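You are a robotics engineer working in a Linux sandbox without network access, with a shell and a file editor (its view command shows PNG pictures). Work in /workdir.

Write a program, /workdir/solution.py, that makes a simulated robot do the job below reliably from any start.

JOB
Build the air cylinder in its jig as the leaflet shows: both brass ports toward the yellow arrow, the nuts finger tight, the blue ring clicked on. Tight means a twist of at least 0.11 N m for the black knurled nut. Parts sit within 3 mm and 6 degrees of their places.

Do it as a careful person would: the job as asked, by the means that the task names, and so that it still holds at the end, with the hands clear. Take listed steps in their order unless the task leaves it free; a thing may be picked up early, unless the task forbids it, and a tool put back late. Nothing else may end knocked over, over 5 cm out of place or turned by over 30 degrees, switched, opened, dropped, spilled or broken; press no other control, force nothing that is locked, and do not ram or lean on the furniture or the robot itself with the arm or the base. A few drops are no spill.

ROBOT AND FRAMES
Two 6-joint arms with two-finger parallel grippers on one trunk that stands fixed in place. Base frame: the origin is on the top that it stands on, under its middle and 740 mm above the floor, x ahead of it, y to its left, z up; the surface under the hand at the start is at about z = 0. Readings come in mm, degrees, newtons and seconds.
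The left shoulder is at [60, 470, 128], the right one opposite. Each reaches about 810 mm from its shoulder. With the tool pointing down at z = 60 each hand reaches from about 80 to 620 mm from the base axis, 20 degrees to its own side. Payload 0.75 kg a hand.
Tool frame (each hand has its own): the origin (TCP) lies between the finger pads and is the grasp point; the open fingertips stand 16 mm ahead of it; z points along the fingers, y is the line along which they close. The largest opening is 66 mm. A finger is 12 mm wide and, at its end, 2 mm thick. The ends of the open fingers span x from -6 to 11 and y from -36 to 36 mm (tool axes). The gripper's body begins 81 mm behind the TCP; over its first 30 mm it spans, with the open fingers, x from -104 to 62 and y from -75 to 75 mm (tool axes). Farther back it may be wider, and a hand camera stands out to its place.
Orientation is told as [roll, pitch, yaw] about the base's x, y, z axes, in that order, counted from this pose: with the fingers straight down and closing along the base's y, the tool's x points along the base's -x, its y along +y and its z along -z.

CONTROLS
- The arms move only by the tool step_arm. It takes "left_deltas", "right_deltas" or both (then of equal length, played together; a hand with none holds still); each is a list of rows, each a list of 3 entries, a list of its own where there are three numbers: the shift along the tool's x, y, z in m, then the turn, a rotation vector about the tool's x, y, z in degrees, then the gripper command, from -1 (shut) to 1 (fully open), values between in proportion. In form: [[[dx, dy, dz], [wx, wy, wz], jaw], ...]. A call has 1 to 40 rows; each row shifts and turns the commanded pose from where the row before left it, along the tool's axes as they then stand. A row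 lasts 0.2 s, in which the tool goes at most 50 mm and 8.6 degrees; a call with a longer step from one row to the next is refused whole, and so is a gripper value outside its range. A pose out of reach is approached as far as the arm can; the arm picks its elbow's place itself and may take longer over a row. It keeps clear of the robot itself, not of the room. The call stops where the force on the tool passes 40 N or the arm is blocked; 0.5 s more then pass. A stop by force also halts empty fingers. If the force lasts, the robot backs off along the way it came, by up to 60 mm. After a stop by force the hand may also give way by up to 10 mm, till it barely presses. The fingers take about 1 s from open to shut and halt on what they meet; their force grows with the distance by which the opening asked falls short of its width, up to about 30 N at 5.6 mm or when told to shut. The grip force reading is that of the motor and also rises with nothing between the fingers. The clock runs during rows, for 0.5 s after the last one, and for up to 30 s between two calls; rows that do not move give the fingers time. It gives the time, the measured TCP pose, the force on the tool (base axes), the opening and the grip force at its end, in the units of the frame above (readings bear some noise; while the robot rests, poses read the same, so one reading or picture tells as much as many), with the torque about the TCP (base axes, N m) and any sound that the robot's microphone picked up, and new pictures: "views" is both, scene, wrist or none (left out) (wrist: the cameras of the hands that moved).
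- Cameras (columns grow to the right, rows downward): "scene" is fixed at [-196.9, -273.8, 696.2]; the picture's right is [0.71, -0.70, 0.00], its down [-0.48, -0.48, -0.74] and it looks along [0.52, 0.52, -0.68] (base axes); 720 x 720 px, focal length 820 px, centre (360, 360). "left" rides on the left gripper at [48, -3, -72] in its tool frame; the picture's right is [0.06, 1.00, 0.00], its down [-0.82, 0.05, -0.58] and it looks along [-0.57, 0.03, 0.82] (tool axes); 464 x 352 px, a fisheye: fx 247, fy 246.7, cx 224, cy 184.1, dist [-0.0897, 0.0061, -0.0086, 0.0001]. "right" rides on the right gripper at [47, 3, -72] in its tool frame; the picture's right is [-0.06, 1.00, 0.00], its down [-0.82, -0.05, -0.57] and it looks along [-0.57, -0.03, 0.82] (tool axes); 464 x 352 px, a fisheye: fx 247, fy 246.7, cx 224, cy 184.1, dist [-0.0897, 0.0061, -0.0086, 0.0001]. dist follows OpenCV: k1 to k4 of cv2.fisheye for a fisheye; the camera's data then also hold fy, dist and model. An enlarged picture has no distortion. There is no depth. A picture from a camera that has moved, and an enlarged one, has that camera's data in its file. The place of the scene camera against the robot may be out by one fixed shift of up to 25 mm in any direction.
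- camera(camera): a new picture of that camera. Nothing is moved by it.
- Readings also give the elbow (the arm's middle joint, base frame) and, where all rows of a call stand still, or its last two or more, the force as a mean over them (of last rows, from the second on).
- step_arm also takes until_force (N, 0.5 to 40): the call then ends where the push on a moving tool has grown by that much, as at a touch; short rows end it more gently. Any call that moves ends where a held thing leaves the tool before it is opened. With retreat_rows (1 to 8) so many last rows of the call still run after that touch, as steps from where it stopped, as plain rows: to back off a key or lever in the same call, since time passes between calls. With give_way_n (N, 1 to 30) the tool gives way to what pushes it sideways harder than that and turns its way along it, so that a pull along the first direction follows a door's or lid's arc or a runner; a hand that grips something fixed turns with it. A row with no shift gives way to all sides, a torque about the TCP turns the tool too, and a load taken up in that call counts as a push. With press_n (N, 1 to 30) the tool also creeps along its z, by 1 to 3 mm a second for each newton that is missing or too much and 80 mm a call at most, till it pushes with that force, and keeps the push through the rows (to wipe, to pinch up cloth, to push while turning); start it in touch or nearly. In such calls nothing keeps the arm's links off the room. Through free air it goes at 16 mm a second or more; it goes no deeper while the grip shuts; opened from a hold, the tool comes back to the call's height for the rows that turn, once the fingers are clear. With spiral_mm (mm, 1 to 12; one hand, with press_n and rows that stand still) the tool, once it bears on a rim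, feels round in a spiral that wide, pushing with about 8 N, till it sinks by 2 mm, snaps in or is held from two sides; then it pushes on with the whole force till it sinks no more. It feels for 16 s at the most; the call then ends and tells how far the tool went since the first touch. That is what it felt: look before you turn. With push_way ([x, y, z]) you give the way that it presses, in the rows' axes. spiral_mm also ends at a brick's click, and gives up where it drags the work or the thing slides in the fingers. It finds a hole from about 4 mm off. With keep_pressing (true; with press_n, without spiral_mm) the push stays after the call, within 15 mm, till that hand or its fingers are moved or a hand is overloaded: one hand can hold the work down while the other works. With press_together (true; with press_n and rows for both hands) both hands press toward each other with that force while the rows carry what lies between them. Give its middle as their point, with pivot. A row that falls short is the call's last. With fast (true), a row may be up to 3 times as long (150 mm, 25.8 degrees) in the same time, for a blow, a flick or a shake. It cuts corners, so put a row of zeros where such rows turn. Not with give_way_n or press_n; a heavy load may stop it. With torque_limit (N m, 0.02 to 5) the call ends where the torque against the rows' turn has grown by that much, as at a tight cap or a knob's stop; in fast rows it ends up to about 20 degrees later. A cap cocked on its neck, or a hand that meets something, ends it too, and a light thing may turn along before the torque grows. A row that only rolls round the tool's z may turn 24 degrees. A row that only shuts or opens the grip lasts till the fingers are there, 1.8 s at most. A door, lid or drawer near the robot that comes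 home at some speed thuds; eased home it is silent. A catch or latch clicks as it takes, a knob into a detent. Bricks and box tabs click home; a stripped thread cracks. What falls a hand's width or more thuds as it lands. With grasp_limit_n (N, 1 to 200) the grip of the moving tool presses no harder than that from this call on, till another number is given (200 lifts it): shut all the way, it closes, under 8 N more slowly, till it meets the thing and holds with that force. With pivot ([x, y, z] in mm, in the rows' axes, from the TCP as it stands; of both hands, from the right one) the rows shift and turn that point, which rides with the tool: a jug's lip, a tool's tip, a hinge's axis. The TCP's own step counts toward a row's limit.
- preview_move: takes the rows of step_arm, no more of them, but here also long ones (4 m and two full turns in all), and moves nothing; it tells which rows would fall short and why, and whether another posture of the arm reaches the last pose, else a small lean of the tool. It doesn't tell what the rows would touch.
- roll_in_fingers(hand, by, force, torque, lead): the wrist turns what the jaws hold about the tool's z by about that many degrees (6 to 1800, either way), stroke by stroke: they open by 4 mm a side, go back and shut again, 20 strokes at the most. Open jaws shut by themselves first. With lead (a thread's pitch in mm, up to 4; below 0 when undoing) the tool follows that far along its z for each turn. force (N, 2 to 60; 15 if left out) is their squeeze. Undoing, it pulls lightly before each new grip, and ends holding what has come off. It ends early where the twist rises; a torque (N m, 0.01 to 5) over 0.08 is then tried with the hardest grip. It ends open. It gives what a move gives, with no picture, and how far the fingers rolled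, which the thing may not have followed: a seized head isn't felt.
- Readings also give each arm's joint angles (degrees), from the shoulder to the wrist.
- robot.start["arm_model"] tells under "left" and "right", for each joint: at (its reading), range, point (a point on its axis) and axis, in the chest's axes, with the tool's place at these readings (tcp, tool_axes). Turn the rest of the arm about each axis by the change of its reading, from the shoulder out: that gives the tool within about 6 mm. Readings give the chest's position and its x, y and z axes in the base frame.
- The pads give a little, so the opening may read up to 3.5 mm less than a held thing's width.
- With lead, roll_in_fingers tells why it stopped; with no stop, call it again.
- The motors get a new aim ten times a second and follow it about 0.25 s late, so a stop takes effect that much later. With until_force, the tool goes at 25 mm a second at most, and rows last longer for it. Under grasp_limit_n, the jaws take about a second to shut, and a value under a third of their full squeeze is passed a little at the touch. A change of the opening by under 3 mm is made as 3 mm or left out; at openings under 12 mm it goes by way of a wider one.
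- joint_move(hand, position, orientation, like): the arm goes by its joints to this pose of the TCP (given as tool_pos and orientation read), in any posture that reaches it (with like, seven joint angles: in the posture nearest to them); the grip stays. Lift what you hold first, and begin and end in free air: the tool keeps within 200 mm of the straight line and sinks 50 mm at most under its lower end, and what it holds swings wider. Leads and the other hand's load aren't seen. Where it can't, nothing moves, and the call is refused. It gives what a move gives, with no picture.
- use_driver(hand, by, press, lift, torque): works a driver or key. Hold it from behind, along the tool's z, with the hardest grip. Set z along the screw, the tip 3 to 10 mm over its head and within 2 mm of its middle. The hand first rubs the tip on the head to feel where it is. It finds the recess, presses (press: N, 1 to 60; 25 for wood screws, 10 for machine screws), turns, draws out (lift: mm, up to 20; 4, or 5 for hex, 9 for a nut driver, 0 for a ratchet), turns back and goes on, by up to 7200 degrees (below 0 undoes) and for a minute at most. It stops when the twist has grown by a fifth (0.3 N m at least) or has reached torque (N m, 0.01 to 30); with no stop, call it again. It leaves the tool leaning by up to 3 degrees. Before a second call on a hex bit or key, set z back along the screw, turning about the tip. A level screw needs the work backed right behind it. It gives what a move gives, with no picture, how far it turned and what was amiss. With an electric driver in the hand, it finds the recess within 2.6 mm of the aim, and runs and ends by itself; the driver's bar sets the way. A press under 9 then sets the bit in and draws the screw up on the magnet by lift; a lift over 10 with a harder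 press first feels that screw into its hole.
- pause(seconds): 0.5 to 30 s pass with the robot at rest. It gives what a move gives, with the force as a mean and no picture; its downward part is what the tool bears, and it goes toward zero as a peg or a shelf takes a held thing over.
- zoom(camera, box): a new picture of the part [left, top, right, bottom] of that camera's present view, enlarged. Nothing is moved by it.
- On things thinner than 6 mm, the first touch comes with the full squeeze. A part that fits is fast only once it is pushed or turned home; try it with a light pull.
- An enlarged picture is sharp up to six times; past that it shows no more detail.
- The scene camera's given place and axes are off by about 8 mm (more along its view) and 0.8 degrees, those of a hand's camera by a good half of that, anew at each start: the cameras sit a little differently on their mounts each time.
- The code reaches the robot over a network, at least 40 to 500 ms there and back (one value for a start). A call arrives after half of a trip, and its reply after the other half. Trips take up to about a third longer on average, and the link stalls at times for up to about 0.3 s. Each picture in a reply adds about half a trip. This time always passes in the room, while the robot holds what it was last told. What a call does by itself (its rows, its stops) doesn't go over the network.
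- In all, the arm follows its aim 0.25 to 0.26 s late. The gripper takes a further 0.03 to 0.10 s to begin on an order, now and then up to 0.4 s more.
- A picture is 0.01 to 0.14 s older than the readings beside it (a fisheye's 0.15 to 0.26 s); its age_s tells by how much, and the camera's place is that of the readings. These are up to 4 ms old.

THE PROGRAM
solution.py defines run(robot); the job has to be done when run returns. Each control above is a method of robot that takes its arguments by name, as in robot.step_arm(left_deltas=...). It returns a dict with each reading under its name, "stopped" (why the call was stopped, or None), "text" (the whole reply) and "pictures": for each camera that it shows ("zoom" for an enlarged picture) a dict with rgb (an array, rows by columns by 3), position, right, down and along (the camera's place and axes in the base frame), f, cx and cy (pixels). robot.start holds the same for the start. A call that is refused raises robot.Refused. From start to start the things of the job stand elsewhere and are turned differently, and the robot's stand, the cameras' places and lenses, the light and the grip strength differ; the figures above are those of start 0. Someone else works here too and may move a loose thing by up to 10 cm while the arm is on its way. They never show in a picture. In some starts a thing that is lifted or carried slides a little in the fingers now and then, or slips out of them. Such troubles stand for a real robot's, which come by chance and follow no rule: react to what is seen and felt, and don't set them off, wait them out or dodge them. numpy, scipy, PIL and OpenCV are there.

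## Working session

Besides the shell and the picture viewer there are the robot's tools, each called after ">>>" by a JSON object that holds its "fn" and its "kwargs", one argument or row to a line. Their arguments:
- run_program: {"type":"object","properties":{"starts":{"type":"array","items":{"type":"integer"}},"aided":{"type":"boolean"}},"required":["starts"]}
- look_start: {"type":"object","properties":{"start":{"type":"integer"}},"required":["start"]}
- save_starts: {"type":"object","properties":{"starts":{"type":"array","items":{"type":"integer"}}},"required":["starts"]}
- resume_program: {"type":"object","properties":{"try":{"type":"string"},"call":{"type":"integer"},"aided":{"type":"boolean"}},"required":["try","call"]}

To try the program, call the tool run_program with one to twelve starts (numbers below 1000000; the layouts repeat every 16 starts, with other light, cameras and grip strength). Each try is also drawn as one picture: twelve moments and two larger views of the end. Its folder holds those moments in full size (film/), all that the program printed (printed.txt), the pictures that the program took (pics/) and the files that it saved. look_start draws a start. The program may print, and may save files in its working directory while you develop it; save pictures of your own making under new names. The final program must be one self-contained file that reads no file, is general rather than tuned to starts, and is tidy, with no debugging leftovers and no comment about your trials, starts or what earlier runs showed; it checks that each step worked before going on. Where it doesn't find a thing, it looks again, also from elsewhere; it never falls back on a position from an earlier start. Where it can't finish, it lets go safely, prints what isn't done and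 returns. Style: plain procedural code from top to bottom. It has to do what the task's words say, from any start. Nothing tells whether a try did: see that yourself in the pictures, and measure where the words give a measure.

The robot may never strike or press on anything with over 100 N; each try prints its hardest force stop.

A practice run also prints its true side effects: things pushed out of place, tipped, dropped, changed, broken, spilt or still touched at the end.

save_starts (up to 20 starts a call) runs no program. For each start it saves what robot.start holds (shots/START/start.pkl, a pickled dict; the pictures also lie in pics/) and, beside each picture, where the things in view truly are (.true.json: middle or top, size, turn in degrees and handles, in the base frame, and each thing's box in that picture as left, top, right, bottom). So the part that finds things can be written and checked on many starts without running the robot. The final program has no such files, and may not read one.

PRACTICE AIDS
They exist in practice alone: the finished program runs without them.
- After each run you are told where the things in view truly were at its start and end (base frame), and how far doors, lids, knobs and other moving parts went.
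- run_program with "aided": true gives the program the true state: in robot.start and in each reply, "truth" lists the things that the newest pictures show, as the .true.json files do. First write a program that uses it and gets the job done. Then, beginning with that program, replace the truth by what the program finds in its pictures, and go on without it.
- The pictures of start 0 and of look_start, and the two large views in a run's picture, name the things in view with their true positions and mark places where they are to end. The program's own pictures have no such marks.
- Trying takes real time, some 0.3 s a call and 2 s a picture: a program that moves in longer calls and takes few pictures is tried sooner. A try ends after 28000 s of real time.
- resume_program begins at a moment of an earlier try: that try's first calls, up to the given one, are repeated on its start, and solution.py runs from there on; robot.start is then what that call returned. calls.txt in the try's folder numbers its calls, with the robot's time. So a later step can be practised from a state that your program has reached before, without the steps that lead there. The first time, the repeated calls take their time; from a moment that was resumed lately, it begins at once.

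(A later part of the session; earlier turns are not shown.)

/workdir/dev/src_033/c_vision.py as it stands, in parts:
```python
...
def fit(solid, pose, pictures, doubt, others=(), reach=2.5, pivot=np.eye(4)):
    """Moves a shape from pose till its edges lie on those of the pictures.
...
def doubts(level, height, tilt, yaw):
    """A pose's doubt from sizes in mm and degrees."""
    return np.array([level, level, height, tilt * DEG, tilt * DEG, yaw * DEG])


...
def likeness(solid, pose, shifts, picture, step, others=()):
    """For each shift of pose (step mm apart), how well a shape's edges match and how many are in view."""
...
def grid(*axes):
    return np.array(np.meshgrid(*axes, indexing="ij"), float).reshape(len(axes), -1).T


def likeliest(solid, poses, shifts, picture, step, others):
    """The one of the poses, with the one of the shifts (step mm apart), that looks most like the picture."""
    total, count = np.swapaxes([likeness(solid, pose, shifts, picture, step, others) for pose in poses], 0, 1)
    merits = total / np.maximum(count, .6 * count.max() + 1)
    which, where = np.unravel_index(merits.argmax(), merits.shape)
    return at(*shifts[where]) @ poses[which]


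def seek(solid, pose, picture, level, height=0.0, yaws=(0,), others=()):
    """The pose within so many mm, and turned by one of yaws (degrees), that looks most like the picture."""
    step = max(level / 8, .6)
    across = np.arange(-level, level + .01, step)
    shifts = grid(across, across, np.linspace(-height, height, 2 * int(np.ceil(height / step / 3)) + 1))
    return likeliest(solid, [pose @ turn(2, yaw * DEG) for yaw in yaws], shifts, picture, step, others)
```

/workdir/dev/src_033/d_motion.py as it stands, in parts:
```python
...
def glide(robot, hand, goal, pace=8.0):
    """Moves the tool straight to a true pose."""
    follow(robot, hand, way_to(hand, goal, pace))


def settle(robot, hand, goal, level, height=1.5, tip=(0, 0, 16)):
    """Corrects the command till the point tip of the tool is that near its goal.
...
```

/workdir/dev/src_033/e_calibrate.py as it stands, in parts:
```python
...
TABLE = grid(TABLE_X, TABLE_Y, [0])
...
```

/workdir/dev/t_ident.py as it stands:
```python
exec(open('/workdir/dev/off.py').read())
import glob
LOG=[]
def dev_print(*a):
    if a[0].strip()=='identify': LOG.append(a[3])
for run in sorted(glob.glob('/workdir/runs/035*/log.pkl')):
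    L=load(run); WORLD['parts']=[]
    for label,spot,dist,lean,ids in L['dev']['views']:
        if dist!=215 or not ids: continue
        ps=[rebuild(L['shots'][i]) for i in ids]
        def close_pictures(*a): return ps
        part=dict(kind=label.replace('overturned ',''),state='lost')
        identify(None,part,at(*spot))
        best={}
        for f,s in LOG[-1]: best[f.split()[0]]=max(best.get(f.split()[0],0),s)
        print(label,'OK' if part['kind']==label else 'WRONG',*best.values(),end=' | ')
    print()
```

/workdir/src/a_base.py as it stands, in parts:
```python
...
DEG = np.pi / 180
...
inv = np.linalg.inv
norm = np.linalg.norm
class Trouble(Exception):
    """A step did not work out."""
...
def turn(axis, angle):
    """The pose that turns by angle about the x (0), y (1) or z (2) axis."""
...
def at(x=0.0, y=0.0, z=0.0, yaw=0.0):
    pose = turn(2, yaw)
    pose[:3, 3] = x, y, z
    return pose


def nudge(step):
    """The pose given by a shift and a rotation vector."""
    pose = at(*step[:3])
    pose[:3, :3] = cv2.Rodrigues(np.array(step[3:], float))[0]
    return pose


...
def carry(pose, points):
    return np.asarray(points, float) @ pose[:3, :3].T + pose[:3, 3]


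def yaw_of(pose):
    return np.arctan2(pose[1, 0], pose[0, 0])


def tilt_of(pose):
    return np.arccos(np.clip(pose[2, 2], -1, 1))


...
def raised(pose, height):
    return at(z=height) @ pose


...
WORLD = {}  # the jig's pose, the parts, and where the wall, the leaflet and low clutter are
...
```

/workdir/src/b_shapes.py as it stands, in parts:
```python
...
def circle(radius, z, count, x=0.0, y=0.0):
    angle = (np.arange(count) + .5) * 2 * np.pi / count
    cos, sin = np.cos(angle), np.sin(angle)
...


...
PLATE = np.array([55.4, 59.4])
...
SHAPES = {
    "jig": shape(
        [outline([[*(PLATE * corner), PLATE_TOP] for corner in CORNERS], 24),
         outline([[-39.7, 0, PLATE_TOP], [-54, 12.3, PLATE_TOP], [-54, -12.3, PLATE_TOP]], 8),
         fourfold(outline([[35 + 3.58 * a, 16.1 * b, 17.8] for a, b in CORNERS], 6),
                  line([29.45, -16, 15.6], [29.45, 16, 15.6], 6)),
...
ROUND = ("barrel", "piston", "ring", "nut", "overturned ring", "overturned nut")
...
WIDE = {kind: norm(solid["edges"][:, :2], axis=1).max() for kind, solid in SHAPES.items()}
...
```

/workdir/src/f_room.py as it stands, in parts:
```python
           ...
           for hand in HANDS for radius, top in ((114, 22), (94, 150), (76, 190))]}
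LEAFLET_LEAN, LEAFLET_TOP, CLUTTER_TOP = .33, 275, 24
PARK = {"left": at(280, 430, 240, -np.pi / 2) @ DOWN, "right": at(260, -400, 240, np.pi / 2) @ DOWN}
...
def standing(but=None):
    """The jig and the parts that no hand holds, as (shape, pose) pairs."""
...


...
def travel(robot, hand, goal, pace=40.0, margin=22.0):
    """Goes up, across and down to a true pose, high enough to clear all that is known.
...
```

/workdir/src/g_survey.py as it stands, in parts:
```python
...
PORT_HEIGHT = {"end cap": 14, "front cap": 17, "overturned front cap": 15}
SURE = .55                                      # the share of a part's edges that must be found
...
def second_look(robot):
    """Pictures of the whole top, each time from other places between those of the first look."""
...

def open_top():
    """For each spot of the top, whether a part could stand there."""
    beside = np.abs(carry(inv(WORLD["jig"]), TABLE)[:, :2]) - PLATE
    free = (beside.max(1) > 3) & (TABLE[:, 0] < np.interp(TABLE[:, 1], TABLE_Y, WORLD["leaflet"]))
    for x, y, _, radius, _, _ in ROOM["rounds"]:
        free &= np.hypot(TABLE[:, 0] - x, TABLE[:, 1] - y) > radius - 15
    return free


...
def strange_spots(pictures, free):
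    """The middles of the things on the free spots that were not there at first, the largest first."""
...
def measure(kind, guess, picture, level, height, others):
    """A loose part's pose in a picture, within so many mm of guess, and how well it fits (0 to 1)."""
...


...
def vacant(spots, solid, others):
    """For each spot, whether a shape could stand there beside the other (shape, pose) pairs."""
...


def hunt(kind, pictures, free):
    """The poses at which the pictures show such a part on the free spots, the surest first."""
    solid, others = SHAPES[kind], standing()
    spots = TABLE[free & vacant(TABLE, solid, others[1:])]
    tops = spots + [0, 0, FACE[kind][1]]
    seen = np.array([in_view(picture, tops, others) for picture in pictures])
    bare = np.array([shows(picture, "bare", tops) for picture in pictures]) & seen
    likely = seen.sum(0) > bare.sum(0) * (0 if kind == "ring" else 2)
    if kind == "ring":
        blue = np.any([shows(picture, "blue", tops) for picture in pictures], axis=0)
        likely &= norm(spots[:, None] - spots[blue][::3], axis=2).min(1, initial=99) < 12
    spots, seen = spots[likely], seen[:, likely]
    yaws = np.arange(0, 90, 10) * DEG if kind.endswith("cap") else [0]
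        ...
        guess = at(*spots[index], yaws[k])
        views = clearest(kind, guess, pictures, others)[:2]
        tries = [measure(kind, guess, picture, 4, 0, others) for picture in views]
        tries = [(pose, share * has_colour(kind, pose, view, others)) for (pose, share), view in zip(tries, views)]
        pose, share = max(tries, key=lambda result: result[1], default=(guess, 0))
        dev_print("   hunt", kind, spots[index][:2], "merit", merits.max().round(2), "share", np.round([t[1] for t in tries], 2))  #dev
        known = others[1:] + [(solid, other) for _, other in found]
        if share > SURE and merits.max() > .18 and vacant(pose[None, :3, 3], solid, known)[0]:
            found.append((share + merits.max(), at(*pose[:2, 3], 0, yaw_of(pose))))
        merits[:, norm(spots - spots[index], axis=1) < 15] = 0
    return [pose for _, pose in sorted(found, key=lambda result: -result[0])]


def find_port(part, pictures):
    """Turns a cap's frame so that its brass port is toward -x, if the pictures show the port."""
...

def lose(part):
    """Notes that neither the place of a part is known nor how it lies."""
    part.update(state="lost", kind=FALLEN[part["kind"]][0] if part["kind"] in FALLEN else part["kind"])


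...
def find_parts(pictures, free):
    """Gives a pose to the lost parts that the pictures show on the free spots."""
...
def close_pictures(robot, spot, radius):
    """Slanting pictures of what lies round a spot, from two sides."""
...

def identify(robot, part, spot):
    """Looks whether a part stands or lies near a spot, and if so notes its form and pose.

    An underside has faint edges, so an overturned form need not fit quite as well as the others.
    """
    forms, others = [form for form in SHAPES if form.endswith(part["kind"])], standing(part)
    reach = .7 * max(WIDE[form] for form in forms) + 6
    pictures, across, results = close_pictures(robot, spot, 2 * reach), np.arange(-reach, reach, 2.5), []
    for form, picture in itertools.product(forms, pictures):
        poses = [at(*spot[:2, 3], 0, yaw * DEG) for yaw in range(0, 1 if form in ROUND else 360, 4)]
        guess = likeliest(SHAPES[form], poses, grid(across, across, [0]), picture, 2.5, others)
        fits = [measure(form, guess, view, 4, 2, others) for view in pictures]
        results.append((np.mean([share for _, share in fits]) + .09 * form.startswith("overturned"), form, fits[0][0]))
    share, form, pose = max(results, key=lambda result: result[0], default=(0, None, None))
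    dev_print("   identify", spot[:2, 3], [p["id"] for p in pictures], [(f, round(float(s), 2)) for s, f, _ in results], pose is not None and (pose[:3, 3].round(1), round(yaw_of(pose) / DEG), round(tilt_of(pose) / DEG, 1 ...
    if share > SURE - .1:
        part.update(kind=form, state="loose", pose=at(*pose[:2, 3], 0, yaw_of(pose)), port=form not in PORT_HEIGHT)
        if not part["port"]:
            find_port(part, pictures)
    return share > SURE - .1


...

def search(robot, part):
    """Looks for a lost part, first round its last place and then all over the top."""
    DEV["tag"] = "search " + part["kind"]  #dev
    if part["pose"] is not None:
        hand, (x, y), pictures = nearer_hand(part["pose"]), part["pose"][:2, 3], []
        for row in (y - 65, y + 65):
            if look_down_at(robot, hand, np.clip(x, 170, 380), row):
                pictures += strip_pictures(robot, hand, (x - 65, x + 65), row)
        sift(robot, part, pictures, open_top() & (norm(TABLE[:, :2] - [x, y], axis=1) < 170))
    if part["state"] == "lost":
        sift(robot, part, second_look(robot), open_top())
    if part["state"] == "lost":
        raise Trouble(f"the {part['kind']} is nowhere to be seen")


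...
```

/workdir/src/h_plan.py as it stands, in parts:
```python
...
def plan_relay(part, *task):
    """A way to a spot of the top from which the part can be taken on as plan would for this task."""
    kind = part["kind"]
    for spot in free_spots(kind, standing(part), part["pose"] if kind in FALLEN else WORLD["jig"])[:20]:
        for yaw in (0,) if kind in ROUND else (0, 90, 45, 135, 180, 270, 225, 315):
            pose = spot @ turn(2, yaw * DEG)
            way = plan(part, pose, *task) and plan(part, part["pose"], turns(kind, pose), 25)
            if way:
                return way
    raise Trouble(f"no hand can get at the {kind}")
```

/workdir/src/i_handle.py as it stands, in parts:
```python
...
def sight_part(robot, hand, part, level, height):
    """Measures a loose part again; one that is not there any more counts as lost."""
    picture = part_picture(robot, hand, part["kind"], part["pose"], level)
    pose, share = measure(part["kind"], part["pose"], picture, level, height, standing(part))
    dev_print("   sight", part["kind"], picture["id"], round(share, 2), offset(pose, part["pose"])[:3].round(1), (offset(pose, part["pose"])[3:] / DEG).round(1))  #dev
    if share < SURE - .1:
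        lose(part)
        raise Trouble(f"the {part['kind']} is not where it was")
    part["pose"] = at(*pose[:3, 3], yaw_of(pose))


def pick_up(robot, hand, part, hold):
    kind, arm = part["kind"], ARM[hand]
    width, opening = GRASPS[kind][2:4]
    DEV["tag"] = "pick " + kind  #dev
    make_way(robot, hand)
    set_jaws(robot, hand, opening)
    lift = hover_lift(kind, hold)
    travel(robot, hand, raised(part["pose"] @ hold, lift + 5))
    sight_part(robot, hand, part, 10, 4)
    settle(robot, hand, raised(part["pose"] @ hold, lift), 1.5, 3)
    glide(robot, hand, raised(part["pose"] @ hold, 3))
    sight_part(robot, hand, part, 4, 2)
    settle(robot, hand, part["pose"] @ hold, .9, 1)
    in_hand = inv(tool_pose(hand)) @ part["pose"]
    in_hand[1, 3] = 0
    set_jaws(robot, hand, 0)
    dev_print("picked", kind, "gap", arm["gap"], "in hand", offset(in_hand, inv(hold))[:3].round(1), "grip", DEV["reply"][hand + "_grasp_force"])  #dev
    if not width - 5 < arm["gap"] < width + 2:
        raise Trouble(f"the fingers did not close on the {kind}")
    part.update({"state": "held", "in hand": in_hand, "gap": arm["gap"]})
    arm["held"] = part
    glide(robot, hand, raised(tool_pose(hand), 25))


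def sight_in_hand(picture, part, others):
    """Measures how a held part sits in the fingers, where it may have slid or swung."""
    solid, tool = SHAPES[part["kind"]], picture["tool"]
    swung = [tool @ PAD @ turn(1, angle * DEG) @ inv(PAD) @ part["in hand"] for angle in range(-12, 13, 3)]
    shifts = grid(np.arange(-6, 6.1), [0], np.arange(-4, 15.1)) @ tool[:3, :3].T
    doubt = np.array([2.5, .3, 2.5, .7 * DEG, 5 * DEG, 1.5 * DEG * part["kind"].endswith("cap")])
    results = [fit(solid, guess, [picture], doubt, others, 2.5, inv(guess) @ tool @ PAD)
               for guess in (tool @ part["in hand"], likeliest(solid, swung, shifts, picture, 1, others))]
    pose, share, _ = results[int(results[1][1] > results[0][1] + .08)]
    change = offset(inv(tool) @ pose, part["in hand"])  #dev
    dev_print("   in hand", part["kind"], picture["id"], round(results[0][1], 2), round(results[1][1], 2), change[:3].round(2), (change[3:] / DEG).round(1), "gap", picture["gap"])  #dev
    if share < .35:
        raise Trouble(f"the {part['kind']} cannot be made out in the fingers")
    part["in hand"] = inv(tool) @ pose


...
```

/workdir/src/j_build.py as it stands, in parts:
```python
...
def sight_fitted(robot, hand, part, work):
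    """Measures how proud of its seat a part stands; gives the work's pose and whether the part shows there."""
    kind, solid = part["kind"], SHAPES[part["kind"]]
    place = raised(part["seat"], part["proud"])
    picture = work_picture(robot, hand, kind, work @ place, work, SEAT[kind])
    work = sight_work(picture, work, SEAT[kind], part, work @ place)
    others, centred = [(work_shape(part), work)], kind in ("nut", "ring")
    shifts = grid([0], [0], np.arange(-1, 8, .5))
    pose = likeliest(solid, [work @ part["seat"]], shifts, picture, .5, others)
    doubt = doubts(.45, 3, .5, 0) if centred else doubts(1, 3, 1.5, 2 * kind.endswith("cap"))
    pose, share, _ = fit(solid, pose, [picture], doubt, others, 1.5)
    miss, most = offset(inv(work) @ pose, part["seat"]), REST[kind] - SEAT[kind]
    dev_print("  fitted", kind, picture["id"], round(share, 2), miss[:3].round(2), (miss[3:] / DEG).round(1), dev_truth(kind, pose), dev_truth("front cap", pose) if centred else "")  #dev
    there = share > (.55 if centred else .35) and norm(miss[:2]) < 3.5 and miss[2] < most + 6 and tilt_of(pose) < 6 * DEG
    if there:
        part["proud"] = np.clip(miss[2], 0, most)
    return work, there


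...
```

```bash
cd /workdir && for s in 023_start12 023_start5 028_start35; do echo == $s; grep -h -B2 -A2 "call.*left the tool" runs/$s/log.txt | grep -v "TROUBLE\|^--" | sed 's/joints allow.*\] |//' | cut -c1-300; done
```

```text
== 023_start12
[182] picked end cap gap 49.0 in hand [0.7 0.  0.5] grip 33.2
[185]    travel left [227.  35. 105.] top 123.0 room 34.5
[189]    call left {} F [-0.6, -0.4, -0.1] gap 0.0 [279.4 115.6 120.8] left  stopped in row 12 (left hand): the held thing left the tool; the commanded pose is now the measured one
[189]    TRUTH [('cap', 288, 129, 60, 91, 0), ('barrel', 368, -19, 32, 115, 0), ('piston', 84, 77, 62, 102, 0), ('cap', 427, 88, 16, 72, 0), ('nut', 346, 45, 8, -144, 0), ('nut', 305, -66, 8, 44, 0), ('nut', 180, 266, 8, -38, 0), ('nut', 185, 205, 8, 11, 0), ('ring', 192, -166, 5, 44, 0)]
[448] picked front cap gap 57.4 in hand [-0.   0.  -1.1] grip 33.0
[451]    travel left [248.  35. 202.] top 210.0 room 30.0
[455]    call left {} F [-0.2, 0.3, -1.8] gap 7.3 [415.1  87.7 119.9] left  stopped in row 7 (left hand): the held thing left the tool; the commanded pose is now the measured one
[455]    TRUTH [('cap', 252, 35, 70, -90, 0), ('barrel', 254, 34, 66, 85, 0), ('piston', 254, 34, 101, 102, 0), ('cap', 408, 108, 16, 27, 0), ('nut', 346, 45, 8, -144, 0), ('nut', 305, -66, 8, 44, 0), ('nut', 180, 266, 8, -38, 0), ('nut', 185, 205, 8, 11, 0), ('ring', 192, -166, 5, 44, 0)]
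== 023_start5
[343]    TRUTH [('cap', 252, 29, 76, -90, 2), ('barrel', 426, 3, 32, 33, 0), ('piston', 245, -69, 62, 10, 0), ('cap', 347, -116, 16, -36, 0), ('nut', 319, 112, 8, 29, 0), ('nut', 445, 216, 8, 88, 0), ('nut', 133, 258, 8, -80, 0), ('nut', 362, 64, 8, 95, 0), ('ring', 391, -199, 5, -93, 0)]
[347]    travel left [91. 89. 95.] top 116.0 room 28.3
[350]    call left {} F [1.1, -1.1, 0.0] gap 0.0 [215.8  35.2 118.7] left  stopped in row 5 (left hand): the held thing left the tool; the commanded pose is now the measured one
[350]    TRUTH [('cap', 301, 80, 39, -61, 103), ('barrel', 426, 3, 32, 33, 0), ('piston', 245, -69, 62, 10, 0), ('cap', 347, -116, 16, -36, 0), ('nut', 313, 138, 8, 54, 0), ('nut', 445, 216, 8, 88, 0), ('nut', 133, 258, 8, -80, 0), ('nut', 368, 69, 8, 57, 0), ('ring', 391, -199, 5, -93, 0)]
== 028_start35
[435] picked front cap gap 57.5 in hand [-0.4  0.  -0.3] grip 31.8
[438]    travel left [194.  37. 203.] top 209.0 room 28.4 routes 12
[443]    call left {} F [-2.0, 0.8, -1.8] gap 12.8 [317.2  90.2 200. ] left  heard: thud | stopped in row 14 (left hand): the held thing left the tool; the commanded pose is now the measured one
[443]    TRUTH [('cap', 202, 35, 70, -90, 0), ('barrel', 203, 36, 66, -158, 0), ('piston', 203, 36, 101, 99, 0), ('cap', 320, 90, 16, 68, 0), ('nut', 248, -60, 8, -88, 0), ('nut', 108, 15, 8, -84, 0), ('nut', 368, 274, 8, -26, 0), ('nut', 174, 145, 8, -128, 0), ('ring', 226, 190, 5, 2, 0)]
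```

```bash
cd /workdir && export OMP_NUM_THREADS=1 && grep -n "likeliest(" src/*.py | cut -c1-170 && python3 - <<'EOF'
def sub(path, old, new):
    s = open(path).read()
    assert s.count(old) == 1, (path, old, s.count(old))
    open(path, "w").write(s.replace(old, new))
p="src/c_vision.py"
sub(p, '''def likeliest(solid, poses, shifts, picture, step, others):
    """The one of the poses, with the one of the shifts (step mm apart), that looks most like the picture."""
    total, count = np.swapaxes([likeness(solid, pose, shifts, picture, step, others) for pose in poses], 0, 1)
''', '''def likeliest(solid, poses, shifts, pictures, step, others):
    """The one of the poses, with the one of the shifts (step mm apart), that looks most like the pictures."""
    total, count = sum(np.swapaxes([likeness(solid, pose, shifts, picture, step, others) for pose in poses], 0, 1)
                       for picture in pictures)
''')
sub(p, "for yaw in yaws], shifts, picture, step, others)", "for yaw in yaws], shifts, [picture], step, others)")
sub("src/i_handle.py", "likeliest(solid, swung, shifts, picture, 1, others)", "likeliest(solid, swung, shifts, [picture], 1, others)")
sub("src/j_build.py", "shifts, picture, .5, others)", "shifts, [picture], .5, others)")
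sub("src/f_room.py", "CLUTTER_TOP = .33, 275, 24", "CLUTTER_TOP = .33, 275, 10")

p="src/g_survey.py"
s=open(p).read()
a=s.index("def identify("); b=s.index("def search(")
s=s[:a]+'''def propped(form, guess, pictures, others):
    """The likeliest pose near guess of a part that leans on a low thing or stands on one."""
    leans = np.vstack([circle(angle * DEG, 0, count)[:, :3] for angle, count in ((0, 1), (7, 8), (14, 12))])
    poses = [nudge([*guess[:2, 3], 0, *lean]) @ turn(2, yaw_of(guess) + yaw * DEG)
             for lean in leans for yaw in ((0,) if form in ROUND else (-4, 0, 4))]
    across = np.arange(-20, 21, 2.5)
    pose = likeliest(SHAPES[form], poses, grid(across, across, [0, 5, 10]), pictures, 2.5, others)
    return fit(SHAPES[form], pose, pictures, doubts(4, 4, 5, 5 * (form not in ROUND)), others, 4)[0]


def rate(form, guess, pictures, others):
    """How well a form near guess fits the pictures, the form, and its pose.

    An underside has faint edges, so an overturned form need not fit quite as well as the others.
    """
    poses, shares = zip(*(measure(form, guess, picture, 4, 2, others) for picture in pictures))
    pose = poses[0]
    if tilt_of(pose) < 4 * DEG:
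        pose = at(*pose[:2, 3], CLUTTER_TOP * (guess[2, 3] > CLUTTER_TOP / 2), yaw_of(pose))
    return np.mean(shares) + .09 * form.startswith("overturned"), form, pose


def identify(robot, part, spot):
    """Looks whether a part stands or lies near a spot, and if so notes its form and pose."""
    forms, others = [form for form in SHAPES if form.endswith(part["kind"])], standing(part)
    reach = .7 * max(WIDE[form] for form in forms) + 6
    pictures, across, results = close_pictures(robot, spot, 2 * reach), np.arange(-reach, reach, 2.5), []
    for form, picture in itertools.product(forms, pictures):
        poses = [at(*spot[:3, 3], yaw * DEG) for yaw in range(0, 1 if form in ROUND else 360, 4)]
        guess = likeliest(SHAPES[form], poses, grid(across, across, [0]), [picture], 2.5, others)
        results.append(rate(form, guess, pictures, others))
    if all(share < .72 for share, _, _ in results):
        results += [rate(form, propped(form, pose, pictures, others), pictures, others) for _, form, pose in results]
    share, form, pose = max(results, key=lambda result: result[0], default=(0, None, None))
    dev_print("   identify", spot[:3, 3].round(), [p["id"] for p in pictures], [(f, round(float(s), 2)) for s, f, _ in results], pose is not None and (pose[:3, 3].round(1), round(yaw_of(pose) / DEG), round(float(tilt_of(pose) / DEG), 1)))  #dev
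    if share > SURE:
        part.update(kind=form, state="loose", pose=pose, port=form not in PORT_HEIGHT)
        if not part["port"]:
            find_port(part, pictures)
    return share > SURE


def sift(robot, part, pictures, near):
    """Looks for a lost part, upright or fallen, at those spots of the pictures that are near."""
    if not pictures:
        return
    free = open_top() & near
    find_parts(pictures, free)
    on_low_things = (on_plate(0) | (WORLD["clutter"].ravel() < 0)) & near
    spots = [part["pose"]] * (part["state"] == "loose") + strange_spots(pictures, free)[:4]
    for spot in spots + hunt(part["kind"], pictures, on_low_things, CLUTTER_TOP)[:2]:
        if identify(robot, part, spot):
            break


'''+s[b:]
open(p,"w").write(s)
sub(p, '''sift(robot, part, pictures, open_top() & (norm(TABLE[:, :2] - [x, y], axis=1) < 170))''', '''sift(robot, part, pictures, norm(TABLE[:, :2] - [x, y], axis=1) < 170)''')
sub(p, '''sift(robot, part, second_look(robot), open_top())''', '''sift(robot, part, second_look(robot), True)''')
sub(p, '''def open_top():
    """For each spot of the top, whether a part could stand there."""
    beside = np.abs(carry(inv(WORLD["jig"]), TABLE)[:, :2]) - PLATE
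    free = (beside.max(1) > 3) & (TABLE[:, 0]''', '''def on_plate(margin):
    """For each spot of the top, whether it is under the jig's plate or within so many mm of it."""
    return (np.abs(carry(inv(WORLD["jig"]), TABLE)[:, :2]) <= PLATE + margin).all(1)


def open_top():
    """For each spot of the top, whether a part could stand there."""
    free = ~on_plate(3) & (TABLE[:, 0]''')
sub(p, '''def hunt(kind, pictures, free):
    """The poses at which the pictures show such a part on the free spots, the surest first."""
    solid, others = SHAPES[kind], standing()
    spots = TABLE[free & vacant(TABLE, solid, others[1:])]
''', '''def hunt(kind, pictures, free, height=0):
    """The poses at which the pictures show such a part standing over the free spots, the surest first."""
    solid, others = SHAPES[kind], standing()
    spots = TABLE[free & vacant(TABLE, solid, others[1:])] + [0, 0, height]
''')
sub(p, "found.append((share + merits.max(), at(*pose[:2, 3], 0, yaw_of(pose))))", "found.append((share + merits.max(), at(*pose[:2, 3], height, yaw_of(pose))))")

p="src/i_handle.py"
sub(p, '''    part["pose"] = at(*pose[:3, 3], yaw_of(pose))
''', '''    part["pose"] = pose
''')
sub(p, '''travel(robot, hand, raised(part["pose"] @ hold, lift + 5))''', '''travel(robot, hand, part["pose"] @ raised(hold, lift + 5))''')
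sub(p, '''settle(robot, hand, raised(part["pose"] @ hold, lift), 1.5, 3)''', '''settle(robot, hand, part["pose"] @ raised(hold, lift), 1.5, 3)''')
sub(p, '''glide(robot, hand, raised(part["pose"] @ hold, 3))''', '''glide(robot, hand, part["pose"] @ raised(hold, 3))''')
sub("src/h_plan.py", '''    raise Trouble(f"no hand can get at the {kind}")''', '''    lose(part)
    raise Trouble(f"no hand can get at the {kind}")''')
EOF
python3 dev/t_ident.py
```

```text
src/c_vision.py:215:def likeliest(solid, poses, shifts, picture, step, others):
src/c_vision.py:228:    return likeliest(solid, [pose @ turn(2, yaw * DEG) for yaw in yaws], shifts, picture, step, others)
src/g_survey.py:278:        guess = likeliest(SHAPES[form], poses, grid(across, across, [0]), picture, 2.5, others)
src/i_handle.py:45:               for guess in (tool @ part["in hand"], likeliest(solid, swung, shifts, picture, 1, others))]
src/j_build.py:175:    pose = likeliest(solid, [work @ part["seat"]], shifts, picture, .5, others)
nut OK 0.88 0.66 0.77 | overturned nut OK 0.75 0.68 0.93 | nut OK 0.82 0.58 0.56 | front cap OK 0.78 0.21 0.68 | 
nut OK 0.87 0.54 0.6 | overturned nut OK 0.62 0.51 0.85 | nut OK 0.9 0.42 0.6 | front cap OK 0.87 0.19 0.71 | overturned front cap OK 0.7 0.21 0.79 | 
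nut OK 0.87 0.59 0.58 | overturned nut OK 0.66 0.52 0.91 | nut OK 0.9 0.47 0.56 | ring OK 0.98 0.44 0.87 | overturned ring OK 0.63 0.36 0.99 | 
nut OK 0.85 0.44 0.61 | overturned nut OK 0.69 0.47 0.88 | nut OK 0.81 0.44 0.6 | ring OK 0.94 0.42 0.8 | overturned ring OK 0.66 0.36 1.0 | 
nut OK 0.82 0.63 0.73 | nut OK 0.91 0.57 0.68 | ring OK 0.95 0.49 0.79 | overturned ring OK 0.64 0.39 1.02 | 
nut OK 0.81 0.39 0.56 | overturned nut OK 0.64 0.53 0.92 | nut OK 0.82 0.49 0.65 | front cap OK 0.89 0.17 0.73 | overturned front cap OK 0.7 0.22 0.81 | 
```

```bash
cd /workdir && wc -l src/*.py dev/*.py && ls runs | tail -20
```

```text
   195 src/a_base.py
   188 src/b_shapes.py
   229 src/c_vision.py
   159 src/d_motion.py
    46 src/dev_hooks.py
   110 src/e_calibrate.py
   167 src/f_room.py
   355 src/g_survey.py
   109 src/h_plan.py
   104 src/i_handle.py
   296 src/j_build.py
   112 src/k_finish.py
    77 src/l_run.py
     7 dev/an3.py
    22 dev/armerr.py
    25 dev/armerr2.py
    41 dev/armfit.py
    12 dev/build.py
    25 dev/dims.py
    44 dev/exp1.py
    81 dev/exp2.py
    69 dev/exp3.py
    45 dev/fing.py
    28 dev/fric.py
    25 dev/kin.py
    17 dev/mont.py
    23 dev/off.py
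    41 dev/prof.py
    16 dev/rect.py
    12 dev/shots.py
     9 dev/sumry.py
    18 dev/t_cal.py
    10 dev/t_col.py
    12 dev/t_col2.py
    25 dev/t_det.py
    10 dev/t_fake.py
    19 dev/t_fall.py
    22 dev/t_form.py
    14 dev/t_form2.py
    16 dev/t_grip.py
    23 dev/t_hyst.py
    22 dev/t_hyst2.py
    17 dev/t_ident.py
    29 dev/t_mock.py
    21 dev/t_plan.py
    13 dev/t_prd.py
    11 dev/t_scale.py
    11 dev/t_w.py
     8 dev/t_y.py
     6 dev/truth.py
   147 dev/vis0.py
    64 dev/x_fall.py
    12 dev/x_grip.py
     7 dev/x_guard.py
    33 dev/x_hyst.py
    10 dev/x_main.py
    15 dev/x_mast.py
    31 dev/x_nut.py
    16 dev/x_nut2.py
    25 dev/x_nut3.py
    27 dev/x_nut4.py
    22 dev/x_nut5.py
    11 dev/x_res.py
    26 dev/x_ring.py
    18 dev/x_ring2.py
     7 dev/x_survey.py
    11 dev/x_t.py
    25 dev/x_two.py
    17 dev/x_util.py
    64 dev/x_views.py
  3584 total
033_start24
033_start27
033_start28
033_start30
033_start31
033_start32
033_start34
033_start36
033_start39
033_start51
034_start18
034_start20
034_start21
034_start23
035_start18
035_start20
035_start21
035_start23
035_start25
035_start26
```

```bash
cd /workdir && cat dev/build.py dev/x_fall.py dev/x_guard.py dev/x_res.py
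```

```text
"""build.py final | dev [extra.py] : concatenates src/[a-z]_*.py into solution.py"""
import sys, glob, re
def source(mode, extra=None):
    parts=[open(f).read().rstrip('\n') for f in sorted(glob.glob('/workdir/src/[a-z]_*.py'))]
    if mode=='dev':
        parts.append(open('/workdir/src/dev_hooks.py').read())
        if extra: parts.append(open(extra).read())
        return '\n\n\n'.join(parts)
    s='\n\n\n'.join(parts)
    return '\n'.join(l for l in s.split('\n') if not l.rstrip().endswith('#dev'))+'\n'
if __name__=='__main__':
    s=source(sys.argv[1],sys.argv[2] if len(sys.argv)>2 else None); compile(s,'solution.py','exec'); open('/workdir/solution.py','w').write(s); print(len(s.split('\n')),'lines')
def lay_way(part, form, pose, then=None):
    after, change = righting(form)
    things = standing(part)
    poses = turns(after, pose) if after not in ("end cap", "front cap") else [pose @ turn(2, k * np.pi / 2) for k in range(4)]
    if after == "lying front cap": poses = [pose]
    starts = [p @ change for p in poses]
    points = np.vstack([finger_points(GRASPS[form][3]), BODY])
    goals = [s @ turn(2, y * DEG) for s in free_spots(form, things, pose)[:12:2] for y in range(0, 360, 30)]
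    goals = [goals[k] for k in DICE.permutation(len(goals))]
    for hold, _ in holds(form, (40, 45, 50), starts[0]):
        for hand in HANDS:
            first = best_of(hand, hold, starts, starts[0][2, 3] + hover_lift(after, change @ hold), 0, points, things)
            if not first: continue
            for g in goals:
                c = comfort(hand, g @ hold, 25, 0, points, things)
                if c is not None and c > 15 and (then is None or lay_way(part, then, g)):
                    return hand, change @ hold, first[1] @ inv(change), g
def lay(robot, part, form, then=None):
    after, change = righting(form)
    way = lay_way(part, form, part["pose"], then)
    if way is None:
        for spot in free_spots(after, standing(part), WORLD["jig"])[:30]:
            w = lay_way(part, form, spot, then) and plan(part, part["pose"], turns(after, spot), 25)
            if w: break
        part["pose"] = w[2]; pick_up(robot, w[0], part, w[1]); set_down(robot, w[0], part, w[3])
        way = lay_way(part, form, part["pose"], then)
    hand, hold, part["pose"], goal = way
    pick_up(robot, hand, part, hold)
    part.update({"kind": form, "in hand": part["in hand"] @ change})
    set_down(robot, hand, part, goal)
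    dev_print("LAID", form, part["pose"][:2, 3].round(), round(yaw_of(part["pose"]) / DEG)); dev_all(robot)
def trial(robot, form):
    kind = FALLEN[form][0]
    part = next(p for p in WORLD["parts"] if p["kind"] == kind and not p.get("tried"))
    part["tried"] = kind == "nut"
    WORLD["retries"] = 0
    try:
        if form.startswith("over"): lay(robot, part, FALLEN[form][3], form)
        lay(robot, part, form)
    except Trouble as trouble:
        dev_trouble(robot, trouble); recover(robot)
    lose(part)
    dev_snap("laid_" + form.replace(" ", "_"))
    try:
        persist(robot, stand_up, part)
    except Trouble as trouble:
        dev_print("GAVE UP", form)
    dev_print("RIGHTED", form, part["kind"], part["pose"][:2, 3].round()); dev_all(robot)
PLANS = {"0": ["lying barrel", "lying nut"], "1": ["lying piston", "overturned ring"], "2": ["overturned nut", "lying end cap"], "3": ["overturned front cap"]}
def run(robot):
    import os, traceback
    robot = Counted(robot)
    wake(robot)
    WORLD["parts"] = [dict(kind=k, state="lost", pose=None, done=False) for k in ("end cap", "barrel", "piston", "front cap", "nut", "nut", "nut", "nut", "ring")]
    try:
        persist(robot, survey)
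        print(os.getcwd())
        key = str(int(abs(robot.start["left_tool_pos"][0]) * 10) % 4)
        m = os.getcwd().rsplit("start", 1)
        if len(m) == 2 and m[1].isdigit(): key = str(int(m[1]) % 4)
        for form in PLANS[key]: trial(robot, form)
    except Exception:
        dev_print("CRASH", traceback.format_exc()); print("CRASH")
    dev_end(robot)
plain_run = run
def run(robot):
    try:
        plain_run(robot)
    except Exception:
        import traceback
        dev_print("CRASH", traceback.format_exc()); print("CRASH"); dev_save(dict(ids=DEV.get("ids"), sights=SIGHTS, start=robot.start))
def run(robot):
    robot = Counted(robot)
    dev_resume("/workdir/runs/023_start11/snap_fit_part3.pkl"); WORLD["wall"] = WORLD["jig"][1, 3] + 570
    for h in HANDS: ARM[h]["bias"] = np.zeros(6)
    take_readings(robot.start)
    try:
        for k in (4, 8): persist(robot, fit_part, WORLD["parts"][k])
    except Exception:
        import traceback
        dev_print("CRASH", traceback.format_exc()); print("CRASH")
    dev_end(robot)
```

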